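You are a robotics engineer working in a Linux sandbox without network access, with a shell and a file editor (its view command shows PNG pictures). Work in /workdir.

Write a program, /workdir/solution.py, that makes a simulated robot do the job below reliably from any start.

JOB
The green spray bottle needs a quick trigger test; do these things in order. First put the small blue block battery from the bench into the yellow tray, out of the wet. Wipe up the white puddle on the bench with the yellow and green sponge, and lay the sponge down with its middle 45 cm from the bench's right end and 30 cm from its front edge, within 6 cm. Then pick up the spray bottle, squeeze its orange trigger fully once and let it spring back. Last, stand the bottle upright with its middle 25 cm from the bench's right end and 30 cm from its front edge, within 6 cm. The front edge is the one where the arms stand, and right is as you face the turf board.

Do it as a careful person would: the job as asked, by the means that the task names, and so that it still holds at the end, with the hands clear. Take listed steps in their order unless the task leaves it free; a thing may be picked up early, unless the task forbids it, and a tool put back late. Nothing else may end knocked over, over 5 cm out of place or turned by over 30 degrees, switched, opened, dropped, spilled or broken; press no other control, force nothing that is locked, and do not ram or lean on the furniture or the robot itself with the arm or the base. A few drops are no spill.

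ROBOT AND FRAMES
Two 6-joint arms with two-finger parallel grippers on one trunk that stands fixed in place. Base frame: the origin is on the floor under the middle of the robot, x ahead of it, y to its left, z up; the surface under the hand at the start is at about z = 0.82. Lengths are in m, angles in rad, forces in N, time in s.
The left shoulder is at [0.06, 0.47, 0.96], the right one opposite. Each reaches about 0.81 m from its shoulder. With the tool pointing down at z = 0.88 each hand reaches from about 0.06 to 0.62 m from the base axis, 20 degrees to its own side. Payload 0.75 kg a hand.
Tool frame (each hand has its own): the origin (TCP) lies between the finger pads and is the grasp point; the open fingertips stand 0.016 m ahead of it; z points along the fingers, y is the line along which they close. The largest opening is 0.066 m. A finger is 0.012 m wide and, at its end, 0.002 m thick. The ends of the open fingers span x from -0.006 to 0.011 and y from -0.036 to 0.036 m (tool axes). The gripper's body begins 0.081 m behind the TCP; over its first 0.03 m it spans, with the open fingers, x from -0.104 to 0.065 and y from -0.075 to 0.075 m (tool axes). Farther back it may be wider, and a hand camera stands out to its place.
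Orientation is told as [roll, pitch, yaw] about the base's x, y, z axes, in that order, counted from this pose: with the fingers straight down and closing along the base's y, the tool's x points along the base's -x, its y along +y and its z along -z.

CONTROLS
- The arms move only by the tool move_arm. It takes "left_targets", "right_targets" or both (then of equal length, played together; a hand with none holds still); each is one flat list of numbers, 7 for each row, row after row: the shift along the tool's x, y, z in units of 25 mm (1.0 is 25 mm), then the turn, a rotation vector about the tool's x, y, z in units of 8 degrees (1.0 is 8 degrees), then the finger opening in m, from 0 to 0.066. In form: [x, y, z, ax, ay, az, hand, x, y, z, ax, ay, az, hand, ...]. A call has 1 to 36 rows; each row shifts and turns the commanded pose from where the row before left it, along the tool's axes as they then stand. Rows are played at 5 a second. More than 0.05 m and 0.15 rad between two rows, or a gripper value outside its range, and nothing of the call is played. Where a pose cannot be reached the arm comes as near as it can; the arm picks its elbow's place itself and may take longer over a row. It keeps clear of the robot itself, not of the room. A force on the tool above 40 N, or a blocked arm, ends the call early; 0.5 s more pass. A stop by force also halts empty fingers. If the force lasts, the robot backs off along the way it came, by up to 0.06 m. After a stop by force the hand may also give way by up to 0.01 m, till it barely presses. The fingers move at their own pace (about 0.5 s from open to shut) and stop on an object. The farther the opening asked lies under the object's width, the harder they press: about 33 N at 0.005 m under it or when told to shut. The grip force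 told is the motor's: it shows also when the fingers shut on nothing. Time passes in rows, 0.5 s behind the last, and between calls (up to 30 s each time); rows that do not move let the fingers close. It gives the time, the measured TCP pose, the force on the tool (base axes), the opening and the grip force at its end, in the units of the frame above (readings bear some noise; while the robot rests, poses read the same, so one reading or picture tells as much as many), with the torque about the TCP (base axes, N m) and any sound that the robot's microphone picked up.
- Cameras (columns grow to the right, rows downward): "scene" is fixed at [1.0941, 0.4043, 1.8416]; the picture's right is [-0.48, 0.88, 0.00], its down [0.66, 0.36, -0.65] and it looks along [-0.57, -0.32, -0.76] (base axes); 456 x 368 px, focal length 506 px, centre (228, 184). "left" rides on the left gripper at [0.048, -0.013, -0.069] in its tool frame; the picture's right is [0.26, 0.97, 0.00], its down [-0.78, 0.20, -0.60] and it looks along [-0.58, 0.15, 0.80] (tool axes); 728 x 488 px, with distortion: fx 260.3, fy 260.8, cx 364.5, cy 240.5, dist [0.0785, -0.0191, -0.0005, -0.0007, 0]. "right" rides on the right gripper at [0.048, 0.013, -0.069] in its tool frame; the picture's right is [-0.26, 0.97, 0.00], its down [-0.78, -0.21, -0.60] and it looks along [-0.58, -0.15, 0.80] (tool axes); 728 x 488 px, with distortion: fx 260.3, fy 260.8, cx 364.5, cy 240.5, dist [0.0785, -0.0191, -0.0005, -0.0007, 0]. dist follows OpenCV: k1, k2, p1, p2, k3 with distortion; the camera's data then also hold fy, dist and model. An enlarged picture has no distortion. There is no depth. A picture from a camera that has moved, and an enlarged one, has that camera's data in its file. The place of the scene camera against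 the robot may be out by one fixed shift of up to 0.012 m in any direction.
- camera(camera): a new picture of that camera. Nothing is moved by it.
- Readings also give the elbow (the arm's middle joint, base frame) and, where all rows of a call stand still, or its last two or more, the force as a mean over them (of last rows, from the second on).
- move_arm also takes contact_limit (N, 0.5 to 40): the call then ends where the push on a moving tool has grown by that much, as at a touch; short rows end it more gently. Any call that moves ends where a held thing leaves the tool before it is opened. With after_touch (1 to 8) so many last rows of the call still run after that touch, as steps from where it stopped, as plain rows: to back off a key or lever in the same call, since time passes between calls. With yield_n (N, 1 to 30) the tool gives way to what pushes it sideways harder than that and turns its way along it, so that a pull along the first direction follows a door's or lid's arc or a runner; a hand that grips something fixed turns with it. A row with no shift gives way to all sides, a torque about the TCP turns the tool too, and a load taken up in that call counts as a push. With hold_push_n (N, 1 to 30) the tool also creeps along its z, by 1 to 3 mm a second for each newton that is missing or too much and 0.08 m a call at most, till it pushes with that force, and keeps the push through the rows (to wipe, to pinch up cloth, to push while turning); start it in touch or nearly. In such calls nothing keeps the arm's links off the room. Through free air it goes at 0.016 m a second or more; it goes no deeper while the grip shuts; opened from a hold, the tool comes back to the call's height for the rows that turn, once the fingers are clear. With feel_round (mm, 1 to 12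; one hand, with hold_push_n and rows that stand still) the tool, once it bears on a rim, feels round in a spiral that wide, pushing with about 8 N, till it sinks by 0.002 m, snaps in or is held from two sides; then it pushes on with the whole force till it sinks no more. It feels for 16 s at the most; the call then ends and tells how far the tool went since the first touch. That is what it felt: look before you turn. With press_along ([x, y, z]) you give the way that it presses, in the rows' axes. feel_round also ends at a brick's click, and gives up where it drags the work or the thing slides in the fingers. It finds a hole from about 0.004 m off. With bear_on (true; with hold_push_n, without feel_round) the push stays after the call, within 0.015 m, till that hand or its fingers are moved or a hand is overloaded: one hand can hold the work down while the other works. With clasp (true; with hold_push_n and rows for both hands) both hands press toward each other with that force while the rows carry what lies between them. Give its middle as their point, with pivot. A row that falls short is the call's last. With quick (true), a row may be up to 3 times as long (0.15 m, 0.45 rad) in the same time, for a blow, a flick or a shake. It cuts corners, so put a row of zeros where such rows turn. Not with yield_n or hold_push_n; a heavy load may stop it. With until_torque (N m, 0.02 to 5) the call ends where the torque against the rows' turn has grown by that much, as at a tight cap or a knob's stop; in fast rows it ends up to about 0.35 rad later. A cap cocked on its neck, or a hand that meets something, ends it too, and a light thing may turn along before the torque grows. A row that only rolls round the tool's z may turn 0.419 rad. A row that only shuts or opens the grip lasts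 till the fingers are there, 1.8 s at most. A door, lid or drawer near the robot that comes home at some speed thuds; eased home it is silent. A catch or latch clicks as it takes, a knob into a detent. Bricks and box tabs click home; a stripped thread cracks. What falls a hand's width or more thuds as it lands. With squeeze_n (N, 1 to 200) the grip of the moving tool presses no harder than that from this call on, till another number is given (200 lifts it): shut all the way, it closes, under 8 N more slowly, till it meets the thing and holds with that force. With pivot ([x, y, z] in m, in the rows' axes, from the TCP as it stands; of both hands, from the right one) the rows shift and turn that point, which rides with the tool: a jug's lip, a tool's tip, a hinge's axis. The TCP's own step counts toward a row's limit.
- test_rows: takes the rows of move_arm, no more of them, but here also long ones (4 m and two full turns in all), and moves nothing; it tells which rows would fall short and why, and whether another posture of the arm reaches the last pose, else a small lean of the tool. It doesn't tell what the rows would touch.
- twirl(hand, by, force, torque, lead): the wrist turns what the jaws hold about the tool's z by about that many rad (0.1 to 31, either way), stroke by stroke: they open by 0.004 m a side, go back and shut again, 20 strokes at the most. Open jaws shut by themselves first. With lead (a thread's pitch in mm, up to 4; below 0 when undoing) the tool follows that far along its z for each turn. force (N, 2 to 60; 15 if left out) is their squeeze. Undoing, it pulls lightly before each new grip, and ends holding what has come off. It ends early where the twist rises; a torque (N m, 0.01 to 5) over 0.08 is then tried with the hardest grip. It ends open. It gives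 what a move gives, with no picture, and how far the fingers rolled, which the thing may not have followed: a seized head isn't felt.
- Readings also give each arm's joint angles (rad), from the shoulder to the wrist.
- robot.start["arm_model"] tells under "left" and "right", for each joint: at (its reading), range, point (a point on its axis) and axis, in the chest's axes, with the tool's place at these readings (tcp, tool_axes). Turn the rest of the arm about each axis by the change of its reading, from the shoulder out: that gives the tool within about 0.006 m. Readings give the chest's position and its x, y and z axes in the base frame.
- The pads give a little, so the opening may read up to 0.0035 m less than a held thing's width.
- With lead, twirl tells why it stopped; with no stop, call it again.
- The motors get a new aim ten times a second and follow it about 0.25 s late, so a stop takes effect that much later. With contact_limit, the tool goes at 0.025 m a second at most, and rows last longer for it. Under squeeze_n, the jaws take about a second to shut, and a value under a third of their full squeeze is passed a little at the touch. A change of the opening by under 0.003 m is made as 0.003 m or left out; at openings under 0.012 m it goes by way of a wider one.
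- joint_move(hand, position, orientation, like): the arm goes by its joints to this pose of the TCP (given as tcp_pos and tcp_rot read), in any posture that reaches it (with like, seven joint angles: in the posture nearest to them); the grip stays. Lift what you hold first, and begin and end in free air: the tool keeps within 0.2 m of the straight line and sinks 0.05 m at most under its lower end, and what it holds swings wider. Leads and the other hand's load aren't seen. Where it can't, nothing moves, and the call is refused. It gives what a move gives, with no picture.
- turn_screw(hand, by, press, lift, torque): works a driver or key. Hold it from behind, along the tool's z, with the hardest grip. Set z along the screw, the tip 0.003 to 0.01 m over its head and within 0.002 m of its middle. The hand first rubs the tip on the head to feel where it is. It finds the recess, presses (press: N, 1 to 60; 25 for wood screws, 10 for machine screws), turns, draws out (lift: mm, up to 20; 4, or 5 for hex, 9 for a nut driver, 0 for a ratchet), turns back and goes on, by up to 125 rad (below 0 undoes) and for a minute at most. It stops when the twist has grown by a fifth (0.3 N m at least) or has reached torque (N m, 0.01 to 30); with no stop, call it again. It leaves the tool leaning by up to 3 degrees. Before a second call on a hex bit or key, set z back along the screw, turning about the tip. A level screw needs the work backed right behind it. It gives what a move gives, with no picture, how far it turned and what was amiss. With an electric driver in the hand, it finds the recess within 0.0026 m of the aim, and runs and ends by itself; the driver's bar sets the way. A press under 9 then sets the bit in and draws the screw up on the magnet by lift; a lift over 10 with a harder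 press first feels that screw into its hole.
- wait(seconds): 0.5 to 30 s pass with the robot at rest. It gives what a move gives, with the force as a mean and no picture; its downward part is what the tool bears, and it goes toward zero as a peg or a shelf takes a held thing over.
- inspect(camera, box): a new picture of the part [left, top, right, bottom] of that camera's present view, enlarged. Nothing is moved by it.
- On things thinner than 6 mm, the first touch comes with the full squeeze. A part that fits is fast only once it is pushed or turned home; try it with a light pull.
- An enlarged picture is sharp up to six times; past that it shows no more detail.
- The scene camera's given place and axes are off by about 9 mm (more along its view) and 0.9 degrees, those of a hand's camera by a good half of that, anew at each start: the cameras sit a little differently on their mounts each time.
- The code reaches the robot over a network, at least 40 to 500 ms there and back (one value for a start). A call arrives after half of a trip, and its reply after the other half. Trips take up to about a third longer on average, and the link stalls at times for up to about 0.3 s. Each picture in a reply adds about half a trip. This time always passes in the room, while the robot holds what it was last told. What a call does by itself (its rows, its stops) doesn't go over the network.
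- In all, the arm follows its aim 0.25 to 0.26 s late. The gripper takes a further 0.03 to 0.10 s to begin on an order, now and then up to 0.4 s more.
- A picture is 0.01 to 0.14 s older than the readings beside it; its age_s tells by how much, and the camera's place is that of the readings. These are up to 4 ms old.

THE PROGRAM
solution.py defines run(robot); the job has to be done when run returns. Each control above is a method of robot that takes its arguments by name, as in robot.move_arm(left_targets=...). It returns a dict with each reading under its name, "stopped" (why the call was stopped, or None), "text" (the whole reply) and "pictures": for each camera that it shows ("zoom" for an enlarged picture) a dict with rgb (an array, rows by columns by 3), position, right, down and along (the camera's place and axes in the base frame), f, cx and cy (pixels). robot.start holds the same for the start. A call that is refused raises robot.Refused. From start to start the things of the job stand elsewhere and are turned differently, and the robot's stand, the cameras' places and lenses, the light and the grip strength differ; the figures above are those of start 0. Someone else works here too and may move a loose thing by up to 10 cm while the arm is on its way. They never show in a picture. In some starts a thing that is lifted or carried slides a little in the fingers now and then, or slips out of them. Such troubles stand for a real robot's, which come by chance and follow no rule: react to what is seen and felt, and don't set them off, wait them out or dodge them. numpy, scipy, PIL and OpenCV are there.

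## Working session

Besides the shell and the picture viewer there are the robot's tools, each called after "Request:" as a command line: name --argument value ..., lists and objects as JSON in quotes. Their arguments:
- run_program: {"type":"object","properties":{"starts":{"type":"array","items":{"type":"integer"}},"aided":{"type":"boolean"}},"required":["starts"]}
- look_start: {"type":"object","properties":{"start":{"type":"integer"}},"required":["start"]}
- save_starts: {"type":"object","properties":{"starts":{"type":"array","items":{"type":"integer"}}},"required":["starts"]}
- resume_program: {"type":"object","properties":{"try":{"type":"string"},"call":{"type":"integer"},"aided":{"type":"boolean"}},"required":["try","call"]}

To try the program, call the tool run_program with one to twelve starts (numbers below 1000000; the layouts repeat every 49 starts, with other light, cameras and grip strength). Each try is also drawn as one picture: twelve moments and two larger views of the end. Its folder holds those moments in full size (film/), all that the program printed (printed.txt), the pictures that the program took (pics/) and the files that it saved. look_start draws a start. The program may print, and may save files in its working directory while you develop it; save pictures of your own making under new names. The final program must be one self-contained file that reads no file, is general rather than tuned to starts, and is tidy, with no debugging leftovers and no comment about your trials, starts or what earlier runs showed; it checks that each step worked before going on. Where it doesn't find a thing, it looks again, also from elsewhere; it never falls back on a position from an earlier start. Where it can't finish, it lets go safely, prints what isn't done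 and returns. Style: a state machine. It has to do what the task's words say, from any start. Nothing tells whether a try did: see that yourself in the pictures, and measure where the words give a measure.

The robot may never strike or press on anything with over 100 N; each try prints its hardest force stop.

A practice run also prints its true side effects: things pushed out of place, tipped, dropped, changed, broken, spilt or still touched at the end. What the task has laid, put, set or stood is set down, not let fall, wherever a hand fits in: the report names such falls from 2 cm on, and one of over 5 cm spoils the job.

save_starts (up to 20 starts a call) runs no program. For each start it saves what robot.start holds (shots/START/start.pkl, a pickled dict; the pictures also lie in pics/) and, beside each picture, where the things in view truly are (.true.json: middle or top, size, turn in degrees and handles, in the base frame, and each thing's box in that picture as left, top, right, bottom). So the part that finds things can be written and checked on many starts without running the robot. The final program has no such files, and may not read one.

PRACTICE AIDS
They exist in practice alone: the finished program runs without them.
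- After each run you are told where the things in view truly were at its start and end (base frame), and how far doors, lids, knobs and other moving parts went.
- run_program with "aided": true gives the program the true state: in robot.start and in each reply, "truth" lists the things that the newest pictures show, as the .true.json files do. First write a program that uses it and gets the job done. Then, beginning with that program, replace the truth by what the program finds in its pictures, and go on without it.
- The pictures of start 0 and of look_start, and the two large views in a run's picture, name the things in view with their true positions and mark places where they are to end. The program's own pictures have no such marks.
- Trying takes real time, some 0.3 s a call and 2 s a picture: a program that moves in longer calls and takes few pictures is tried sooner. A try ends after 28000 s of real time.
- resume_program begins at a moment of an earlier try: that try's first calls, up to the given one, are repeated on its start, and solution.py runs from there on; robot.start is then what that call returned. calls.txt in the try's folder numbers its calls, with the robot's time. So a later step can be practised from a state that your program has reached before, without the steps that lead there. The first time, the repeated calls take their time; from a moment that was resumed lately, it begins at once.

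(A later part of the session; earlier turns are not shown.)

```bash
cd /workdir && cat src/50_plan.py src/55_bench.py src/57_grasps.py; cat harness.py; cat sm.sh
```

```text
# ---------------------------------------------------------------- planning

def block(pose, low, high):
    """An obstacle: a box between two corners in a pose's frame."""
    low, high = np.array(low, float), np.array(high, float)
    return pose((low + high) / 2), pose.R, (high - low) / 2


def blocks_of(shape, pose):
    return [block(pose, corners.min(axis=0), corners.max(axis=0)) for _, corners in shape]


def points_of(shape):
    return np.vstack([lattice(*zip(corners.min(axis=0), corners.max(axis=0)), 0.035) for _, corners in shape])


def distance(points, blocks):
    """From each point to the nearest block; below zero inside one."""
    middles, axes, halves = (np.array(column) for column in zip(*blocks))
    outside = np.abs((points - middles[:, None]) @ axes) - halves[:, None]
    return (np.linalg.norm(np.maximum(outside, 0), axis=2) + np.minimum(outside.max(axis=2), 0)).min(axis=0)


Choice = namedtuple('Choice', 'cost result')


def cheapest(choices):
    return min(filter(None, choices), key=lambda choice: choice.cost, default=None)


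def both(first, second):
    """The cost of two steps together, if both are possible."""
    return first and second and Choice(first.cost + second.cost, first.result)


class Planner:
    """Finds poses and ways at which one arm, with what it holds, is within reach and clear of the blocks."""

    def __init__(self, hand, blocks, opening, load=()):
        self.hand, self.blocks = hand, blocks
        self.points = np.vstack([GRIPPER_BODY, finger_points(opening), np.reshape(load, (-1, 3))])

    def room(self, pose):
        """The least clearance at a pose; too little reach counts as too little clearance."""
        linkage, read = self.hand.linkage, self.hand.as_read(pose)
        reach = 3 * linkage.slack(read) + 0.012
        if reach < -0.03:
            return reach
        elbow, wrist = linkage.solve(read)[:2]
        arm = np.vstack([np.linspace(pose([0, 0, -0.13]), pose([0, 0, -linkage.hand]), 3), np.linspace(wrist, elbow, 7)])
        points = pose(self.points)
        gaps = distance(np.vstack([arm, points]), self.blocks)
        return min(reach, gaps[:len(arm)].min() - 0.052, gaps[len(arm):].min(),
                   points[:len(GRIPPER_BODY), 2].min() - BENCH_Z)

    def best(self, options, margin=0.012, ample=0.03, then=None):
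        """Of the options (cost, poses, result), the cheapest Choice at whose poses there is room, or None.

        Each millimetre short of ample room adds one to the cost, and a stretched arm adds to it. With then,
        which plans the step that follows from a result, that step has to be possible too, and its cost is added.
        """
        choices = []
        for cost, poses, result in sorted(options, key=lambda option: option[0]):
            if not then and any(choice.cost <= cost for choice in choices):
                break
            room = ample
            for pose in poses:
                room = min(room, self.room(pose)) if room >= margin else room
            if room >= margin:
                stretch = max(0.9, *map(self.hand.linkage.stretch, poses))
                choices.append(Choice(cost + 1000 * (ample - room) + 15000 * (stretch - 0.9) ** 2, result))
        if then:
            firsts, choices = sorted(choices, key=lambda choice: choice.cost), []
            for first in firsts:
                if len(choices) > 9 or any(choice.cost <= first.cost for choice in choices):
                    break
                later = then(first.result)
                choices += [Choice(first.cost + later.cost, first.result)] if later else []
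        return cheapest(choices)

    def spare(self, path, ends, enough):
        """By how much a path has more room than it needs; near its ends it may have as little as they do."""
        least = np.inf
        for start, end in zip(path, path[1:]):
            way, angle = self.hand.linkage.between(start, end)
            count = int(max(np.linalg.norm(end.p - start.p) / 0.02, angle / 0.12)) + 1
            for share in np.arange(1, count + 1) / count:
                pose = way(share)
                need = min(0.028, *(room - 0.002 + 0.2 * np.linalg.norm(pose.p - at.p) for at, room in ends))
                least = min(least, self.room(pose) - need)
                if least < enough:
                    return least
        return least

    def route(self, goal):
        """The poses of a short way from where the hand is to the goal."""
        start = self.hand.pose
        paths = [[]]
        for height in (0.03, 0.06, 0.1, 0.15, 0.22):
            level = max(start.p[2], goal.p[2]) + height - 0.03
            firsts = (start.raised(height), start.above(height), start.raised(level - start.p[2]))
            lasts = (goal.raised(height), goal.above(height), goal.raised(level - goal.p[2]))
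            paths += [[pose] for pose in firsts + lasts] + [list(pair) for pair in zip(firsts, lasts)]
        way, random = self.hand.linkage.between(start, goal)[0], np.random.default_rng(0)
        for _ in range(150):
            via = way(random.uniform()).shifted(random.uniform([-0.2, -0.2, 0.0], [0.1, 0.2, 0.2]) * random.uniform())
            paths += [[via], [start.above(0.06), via, goal.above(0.06)]]
        paths = [[start] + path + [goal] for path in paths]
        paths.sort(key=lambda path: np.linalg.norm(np.diff([pose.p for pose in path], axis=0), axis=1).sum())
        ends = [(pose, self.room(pose)) for pose in (start, goal)]
        best, most = None, -0.016
        for path in paths:
            spare = self.spare(path, ends, most)
            if spare > most:
                best, most = path[1:], spare
            if most >= 0:
                break
        if best is None:
            raise Setback(f'the {self.hand.side} arm has no free way')
        return best

    def go(self, goal, pace=0.03):
        self.hand.move(*self.route(goal), pace=pace)


# ---------------------------------------------------------------- the bench

# Where the middles have to end: so far from the bench's front edge and so far from its right end.
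GOALS = {'sponge': (0.30, 0.45), 'bottle': (0.30, 0.25)}
TRAY_FLOOR = 0.003
TRAY_WALLS = [('yellow', box(x, y, (0.0, 0.04))) for side in (1, -1)
              for x, y in (((0.072 * side, 0.075 * side), (-0.06, 0.06)), ((-0.075, 0.075), (0.057 * side, 0.06 * side)))]
TRAY_GRID = level_grid((-0.074, 0.075), (-0.06, 0.061), 0.002, 0.011)


def patches(mask, least):
    """The masks of the connected patches with at least so many cells, the largest first."""
    _, labels, stats, _ = cv2.connectedComponentsWithStats(mask.astype(np.uint8))
    areas = stats[1:, cv2.CC_STAT_AREA]
    return [labels == k + 1 for k in np.argsort(-areas) if areas[k] >= least]


class Bench:
    """What has been seen of the bench: its edges, the things on it, the puddle and the room in the tray."""

    def __init__(self):
        self.things = {}
        self.front = self.right = self.wet = self.tray_room = None
        self.dry = False

    def goal(self, name):
        return np.array([self.front, self.right]) + GOALS[name]

    def off_goal(self, name):
        return float(np.linalg.norm(self.things[name].p[:2] - self.goal(name)))

    def blocks(self, without=()):
        """The obstacles; beyond the strip where the job's things lie, the bench counts as crowded."""
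        found = [block(WORLD, (0.74, -1, 0), (1.5, 1, 2))]
        if self.front is None or 'tray' not in self.things:
            found.append(block(WORLD, (0.15, -1, 0), (1.5, 1, BENCH_Z + 0.17)))
        else:
            back = max(self.front + 0.4, self.things.get('battery', WORLD).p[0] + 0.055)
            left = self.things['tray'].p[1]
            found = [block(WORLD, (self.front + 0.55, -1, 0), (1.5, 1, 2)),
                     block(WORLD, (back, -1, 0), (1.5, 1, BENCH_Z + 0.135)),
                     block(WORLD, (self.front, left + 0.24, 0), (1.5, 1, BENCH_Z + 0.17))]
        if 'bottle' not in self.things and 'bottle' not in without:
            found.append(block(WORLD, (0.15, -0.6, 0), (1.5, 0.08, BENCH_Z + 0.228)))
        for name, pose in self.things.items():
            if name not in without:
                found += blocks_of(TRAY_WALLS if name == 'tray' else KINDS[name].shape, pose)
        return found

    def update(self, things, views):
        """Takes over what a survey has found, and seeks the edges and the puddle as long as they are unknown."""
        if 'tray' in things and 'tray' in self.things:
            turned = things['tray'].yaw - self.things['tray'].yaw
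            things['tray'] = things['tray'].moved([0, 0, wrap(turned, np.pi) - turned])
        self.things = things
        if self.front is None:
            grid = level_grid((0.08, 0.45), (-0.3, 0.4), 0.004)
            self.front = wood_begins(*colour_at(views, 'wood', grid, things), grid[:, 0, 0])
        if self.front is not None and self.right is None:
            grid = level_grid((self.front + 0.02, self.front + 0.35), (-0.7, -0.15), 0.004).swapaxes(0, 1)
            self.right = wood_begins(*colour_at(views, 'wood', grid, things), grid[:, 0, 1])
        if self.right is not None and self.wet is None and 'bottle' in things:
            grid = level_grid((self.front + 0.01, self.front + 0.38), (self.right + 0.02, self.right + 0.8), 0.003)
            white, weight = colour_at(views, 'white', grid, things)
            for patch in patches((white > 0.5) & (weight > 0.1), 170)[:1]:
                self.wet = grid[patch]

    def still_wet(self, views):
        """The white points round where the puddle was, and the share of that area which the views show."""
        grid = level_grid(*zip(self.wet.min(axis=0)[:2] - 0.03, self.wet.max(axis=0)[:2] + 0.03), 0.003)
        white, weight = colour_at(views, 'white', grid, self.things)
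        wet = sum(patches((white > 0.5) & (weight > 0.1), 4), np.zeros(white.shape, bool))
        return grid[wet], float(np.mean(weight[8:-8, 8:-8] > 0.1))

    def map_tray(self, views):
        """Notes for each point of the tray's floor how far off the nearest fitting lies."""
        yellow, weight = colour_at(views, 'yellow', self.things['tray'](TRAY_GRID), {})
        taken = (yellow < 0.5) | (weight < 0.05)
        self.tray_room = 0.002 * cv2.distanceTransform((~taken).astype(np.uint8), cv2.DIST_L2, 5)

    def room_in_tray(self, points):
        """The room at points that are given in the tray's frame."""
        cells = (points[..., 1::-1] - TRAY_GRID[0, 0, 1::-1]) / 0.002
        return sample(self.tray_room, cells)

    def battery_in_tray(self, views):
        points = self.things['tray'](TRAY_GRID[2:-2, 2:-2]) + 0.009 * UP
        blue, white = (colour_at(views, colour, points, {})[0] for colour in ('blue', 'white'))
        return any((blue[patch] > 0.5).sum() > 15 for patch in patches(blue + white > 0.5, 100))


# ---------------------------------------------------------------- grasps
# A grip is the tool's pose in the frame of the thing that it holds.

def battery_grips(azimuths):
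    """(cost, grip) of the ways to pinch the battery with the fingertips just above the bench."""
    for azimuth, skew, lean in product(azimuths, range(-24, 25, 8), range(0, 55, 5)):
        axes = tool_axes(np.radians(azimuth + skew), np.radians(lean))
        place = -axes @ [0.0025, 0.0, 0.011]
        place[2] = 0.004 - (axes @ FINGERTIP)[2]
        yield 0.6 * abs(skew) + 0.04 * skew ** 2 + 0.2 * abs(lean - 15) + 0.8 * max(0, lean - 25), Pose(place, axes)


def battery_stations(grip):
    """The way in to a grip, with the battery in the camera's sight."""
    return [grip.raised(0.025).backed(0.07), grip.above(0.03)]


def battery_width(grip):
    """How far the jaws stay apart in a grip."""
    skew = abs(wrap(grip.azimuth, np.pi / 2))
    return (0.0255 if abs(grip.R[1, 1]) > 0.7 else 0.0455) / np.cos(skew) + 0.008 * skew


def sponge_entry(azimuth, lean, side):
    """The tool's poses on the way round the sponge, which is as wide as the open jaws.

    Rolled a little, the hand sets one finger against the sponge's side and then swings the other down.
    """
    axes = tool_axes(azimuth, lean)
    across = side * axes[:, 1]

    def entry(roll, out, height):
        rolled = turn(cross(across, UP) * np.radians(roll)) @ axes
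        tip = height * UP - across * (OPEN / 2 + out)
        return Pose(tip - rolled @ (FINGERTIP - [0, side * OPEN / 2, 0]), rolled)

    ways_in = ((0.06, 0.06), (0.046, 0.02), (0.038, 0.0), (0.027, 0.0))
    return [entry(8, 0.004, height).backed(back) for height, back in ways_in] + [
        entry(8, -0.003, 0.027), entry(7, -0.005, 0.015), entry(0, -0.005, 0.01)]


def bottle_grips(skews):
    """(cost, grip) of the ways to hold the bottle by the sides of its head, clear of the trigger."""
    for azimuth, skew, lean in product((0, 180), skews, range(-30, 50, 10)):
        grip = Pose([0.0, 0.0, 0.207], tool_axes(np.radians(azimuth + skew), np.radians(lean))).backed(0.008)
        yield 0.1 * azimuth + 3 * abs(skew) + 0.3 * abs(lean - 30 * np.cos(np.radians(azimuth))), grip


# The other hand comes in from the side: one finger before the trigger's tip, one behind the neck.
PINCH = Pose([0.016, 0.0, 0.1605], tool_axes(-np.pi / 2, np.pi / 2)).backed(0.004)
SQUEEZE_LIFT = 0.06


def squared(grip):
    """A grip after the jaws have turned the thing till its sides lie flat on them."""
    across = grip.R[:, 1]
    nearest = np.argmax(np.abs(across))
    return Pose(grip.p, turn(cross(across, np.sign(across[nearest]) * np.eye(3)[nearest])) @ grip.R)


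def load_of(name, grip):
    """Points of a held thing in the tool's frame."""
    return grip.inverse()(points_of(KINDS[name].shape))


def resting(name, pose, level):
    """A pose raised or lowered till the thing's lowest corner is at a level."""
    return pose.raised(level - min(pose(corners)[:, 2].min() for _, corners in KINDS[name].shape))


def strain(hand, pose):
    """The cost of a wrist that is turned away from the line of the arm, and of a pose like one that has failed."""
    repeats = sum(np.linalg.norm(pose.p - other.p) < 0.15 and np.trace(pose.R.T @ other.R) > 2.95 for other in hand.mishaps)
    return 4 * wrap(pose.azimuth - hand.linkage.bearing(pose.p)) ** 2 + 20 * repeats


def spots_near(point, reach, step):
    """(cost, x, y) of the spots round a point; each millimetre off it costs one."""
    offsets = np.arange(-reach, reach + step / 2, step)
    return [(1000 * np.hypot(x, y), point[0] + x, point[1] + y)
            for x, y in product(offsets, offsets) if np.hypot(x, y) < reach + 0.001]


def plan_battery(bench, hand, then):
    """The grip for picking the battery up that also serves the step which then(grip) plans, or None."""
    battery, choices = bench.things['battery'], []
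    for extra, azimuths, opening in ((0, (0, 180), 0.05), (25, (90, -90), OPEN)):
        options = [(extra + cost + strain(hand, battery * grip),
                    [battery * grip, battery * grip.raised(0.03), battery * battery_stations(grip)[0]], grip)
                   for cost, grip in battery_grips(azimuths)]
        choices.append(Planner(hand, bench.blocks(['battery']), opening).best(options, 0.004, then=then))
    return cheapest(choices)


def tray_stations(pose):
    """The way in to a pose in the tray; from the first two poses the camera sees the tray past the battery."""
    return [pose.backed(0.13), pose.above(0.085), pose.raised(0.045)]


def plan_tray(bench, hand, grip):
    """The tool's pose, in the tray's frame, at which the battery lies among the fittings and the jaws can open."""
    tray, width, options = bench.things['tray'], battery_width(grip), []
    tips = grip(finger_points(width + 0.01))
    footprint = np.vstack([lattice((-0.024, 0.024), (-0.013, 0.013), (0, 0), 0.007), tips[tips[:, 2] < 0.022]])
    spots = level_grid((-0.036, 0.037), (-0.027, 0.028), 0.003, 0.0).reshape(-1, 3)
    lean = np.arccos(-grip.R[2, 2])
    for yaw in np.radians(np.arange(0, 360, 15)):
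        room = bench.room_in_tray(spots[:, None] + footprint @ turn_z(yaw).T)
        costs = (5000 * np.maximum(0.007 - room.min(axis=1), 0) + 300 * np.mean(room < 0.002, axis=1)
                 + 200 * np.linalg.norm(spots, axis=1))
        for k, tilt in product(np.argsort(costs)[:40:4], np.radians([0, 10, 20, 30])):
            if tilt < lean + 0.1:
                battery = Pose(spots[k], turn_z(yaw) @ turn(tilt * grip.R[:, 1]))
                pose = resting('battery', battery.shifted(battery.R @ UP * -0.008), TRAY_FLOOR) * grip
                options.append((costs[k] + 40 * tilt + 80 * tilt ** 2 + strain(hand, tray * pose),
                                [tray * station for station in [pose] + tray_stations(pose)], pose))
    planner = Planner(hand, bench.blocks(['battery']), width + 0.01, load_of('battery', grip))
    return planner.best(options, 0.007, 0.018)


def plan_placing(bench, hand, name, grip, spots, turn_cost=lambda yaw: 0.0):
    """The pose in which a held thing is best set down at one of the spots, or None; it is kept out of the wet."""
    options = []
    for (cost, x, y), yaw in product(spots, np.radians(np.arange(-180, 180, 15))):
        thing = Pose.on_bench(x, y, yaw)
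        tool = thing * grip
        if x > bench.front + 0.06 and y > bench.right + 0.06:
            options.append((cost + strain(hand, tool) + turn_cost(yaw), [tool, tool.raised(0.04), tool.raised(0.02).backed(0.06)], thing))
    blocks = bench.blocks([name]) + blocks_of(TRAY, bench.things['tray'])
    if not bench.dry:
        blocks.append(block(WORLD, bench.wet.min(axis=0), bench.wet.max(axis=0)))
    return Planner(hand, blocks, OPEN, load_of(name, grip)).best(options)


def plan_goal(bench, hand, name, grip):
    return plan_placing(bench, hand, name, grip, spots_near(bench.goal(name), 0.03, 0.015))


def plan_strokes(bench, hand, grip):
    """The sponge's poses along strokes that come in from dry bench and pass over all that is wet, or None."""
    options = []
    for yaw, margin in product(np.radians(np.arange(-180, 180, 10)), (0.02, 0.012, 0.005, -0.002)):
        frame = Pose(bench.wet.mean(axis=0), turn_z(yaw))
        wet = frame.inverse()(bench.wet)[:, :2]
        hull = cv2.convexHull(wet.astype(np.float32))[:, 0]
        inset = np.array([0.045, 0.03]) - margin
        angles = np.radians(np.arange(0, 360, 45))
        loop = []
        for way in np.column_stack([np.cos(angles), np.sin(angles)]):
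            corner = inset * np.sign(np.round(way, 3)) * (0.85 if abs(way[0] * way[1]) > 0.1 else 1.0)
            loop.append(way * max(0.004, (hull @ way).max() - corner @ way))
        for first in range(0, 8, 2):
            lead_in = loop[first] + 0.055 * loop[first] / np.linalg.norm(loop[first])
            path = [lead_in] + list(np.roll(loop, 4 - first, axis=0)) + [loop[first - 4], loop[first]]
            poses = [frame * Pose([*point, 0.0], np.eye(3)) for point in path]
            overhang = max(0.0, bench.front + 0.045 - poses[0].p[0])
            options.append((1500 * (0.02 - margin) + 1000 * overhang + 5 * (first % 4 == 0) + strain(hand, frame * grip),
                            [pose * grip for pose in poses[:9] + [poses[0].raised(0.05)]], poses))
    return Planner(hand, bench.blocks(['sponge']), 0.046, load_of('sponge', grip)).best(options, 0.004, 0.025)


def plan_sponge(bench, hand, then):
    """The entry for picking the sponge up that also serves the steps which then(grip) plans, or None."""
    sponge, options = bench.things['sponge'], []
    for azimuth, lean, side in product((0, np.pi), np.radians(np.arange(15, 45, 5)), (1, -1)):
        entry = sponge_entry(azimuth, lean, side)
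        poses = [sponge * pose for pose in entry]
        options.append((60 * abs(lean - np.radians(28)) + strain(hand, poses[0]), poses, entry))
    return Planner(hand, bench.blocks(['sponge']), OPEN).best(options, 0.006, then=lambda entry: then(entry[-1]))


def plan_squeeze(bench, holder, pincher, grip):
    """The pose in which the lifted bottle is held out to the other hand, its nozzle toward the turf, or None."""
    options = []
    reach = Planner(pincher, bench.blocks(['bottle']), OPEN)
    for (cost, x, y), yaw in product(spots_near((0.37, -0.12), 0.06, 0.03), np.radians([20, 10, 30, 0])):
        bottle = Pose.on_bench(x, y, yaw).raised(SQUEEZE_LIFT)
        if min(reach.room((bottle * PINCH).backed(back)) for back in (0.0, 0.14)) > 0.025:
            cost = 0.2 * cost + 30 * abs(yaw - np.radians(20)) + 1000 * max(0.0, bench.front + 0.09 - x)
            options.append((cost, [bottle * grip, bottle.raised(0.025 - SQUEEZE_LIFT) * grip], bottle))
    return Planner(holder, bench.blocks(['bottle']), 0.024, load_of('bottle', grip)).best(options)


def plan_bottle(bench, hand, then, skews=(0,)):
    """The grip for picking the bottle up that also serves the steps which then(grip) plans, or None."""
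    options = []
    for cost, grip in bottle_grips(skews):
        tool = bench.things['bottle'] * grip
        options.append((cost + strain(hand, tool), [tool, tool.raised(0.03), tool.backed(0.07)], grip))
    return Planner(hand, bench.blocks(['bottle']), OPEN).best(options, then=then)


def plan_aside(bench, hand, grip):
    """Where the bottle is out of the way, turned so that it can be taken from behind."""
    spot = (bench.front + 0.17, bench.right + 0.11)
    ahead = hand.linkage.bearing(spot)
    return plan_placing(bench, hand, 'bottle', grip, [(0.3 * cost, x, y) for cost, x, y in spots_near(spot, 0.05, 0.025)],
                        lambda yaw: 25 * abs(wrap(yaw - ahead)))


def plan_relay(bench, giver, taker, name, grip):
    """Where one hand can lay a thing so that it lies nearer to the other."""
    spots = product(bench.front + np.arange(0.1, 0.33, 0.03), np.arange(-0.09, 0.16, 0.03))
    facing = taker.linkage.bearing((0.45, 0.0))
    return plan_placing(bench, giver, name, grip,
                        [(500 * max(0.0, np.hypot(*(spot - taker.linkage.shoulder[:2])) - 0.6), *spot) for spot in spots],
                        lambda yaw: 15 * abs(wrap(yaw - facing, np.pi)))


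def plan_lookout(bench, hand, point, distance):
    """A pose from which a hand's camera sees a point on the bench clear of the fingers, or None."""
    options = []
    for lean, swerve, scale in product((0, 12, 24, 36), (0, 25, -25, 50, -50), (1.0, 0.9, 1.15, 0.75, 1.3)):
        axes = tool_axes(hand.linkage.bearing(point) + np.radians(swerve), np.radians(lean))
        camera = np.array([point[0], point[1], BENCH_Z]) - scale * distance * axes @ [-0.24, 0.0, 0.97]
        pose = Pose(camera - axes @ hand.mount.p, axes)
        options.append((0.5 * lean + 0.1 * abs(swerve) + 60 * abs(scale - 1), [pose], pose))
    return Planner(hand, bench.blocks() + hand.twin.blocks(), OPEN).best(options, 0.025, 0.04)

# ======== development harness
import pickle as _pk, time as _tm
_LOG=[]
np.set_printoptions(suppress=True,linewidth=200)
def note(*a): open('log.txt','a').write(' '.join(str(np.round(x,3 if np.abs(x).max(initial=0)<1 else 1)) if isinstance(x,(np.ndarray,float)) else str(x) for x in a)+'\n')
class _Rec:
    def __init__(s,r): s._r=r; s.start=r.start; s.Refused=r.Refused; s._keep('start',{},r.start)
    def _keep(s,name,kw,rep):
        rep=dict(rep); rep['pictures']={k:{**p,'rgb':cv2.imencode('.png',np.ascontiguousarray(p['rgb']))[1]} for k,p in rep.get('pictures',{}).items()}
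        _LOG.append((name,kw,rep))
    def __getattr__(s,name):
        def call(**kw):
            rep=getattr(s._r,name)(**kw); s._keep(name,kw,rep)
            if name!='camera' and name!='inspect':
                h='left' if 'left_targets' in kw or kw.get('hand')=='left' else 'right'
                extra=[l for l in rep['text'].split('\n') if not l.startswith(('left_','right_','time','chest')) and 'joints allow' not in l]
                note(f'  #{len(_LOG)-1}',rep['time'],h[0],len(kw.get(h+'_targets',[]))//7,{k:v for k,v in kw.items() if 'targets' not in k} or '',rep[h+'_tcp_pos'],'F',rep[h+'_ft_force'],'w',rep[h+'_grip_width'],rep[h+'_gripper_force'],extra or '')
            else: note(f'  #{len(_LOG)-1}',name,kw)
            return rep
        return call
_run=run
def run(robot):
    try: _run(_Rec(robot))
    finally: _pk.dump(_LOG,open('rec.pkl','wb')); note('cpu',_tm.process_time())
def azl(g): return f"az{np.degrees(np.arctan2(-g.R[0,1],g.R[1,1])):.0f} ln{np.degrees(np.arccos(-g.R[2,2])):.0f}"
#!/bin/sh
# short log of runs: sm.sh RUNPREFIX [pattern]
for d in /workdir/runs/$1*; do echo "== $(basename $d)"; grep -E "${2:-^(survey|SETBACK|.* plan|still|sponge entry|cpu)|heard|left the|stopped}" $d/log.txt | cut -c1-${3:-210}; grep -v "^[a-z_]*: " $d/printed.txt | tail -12; done
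```

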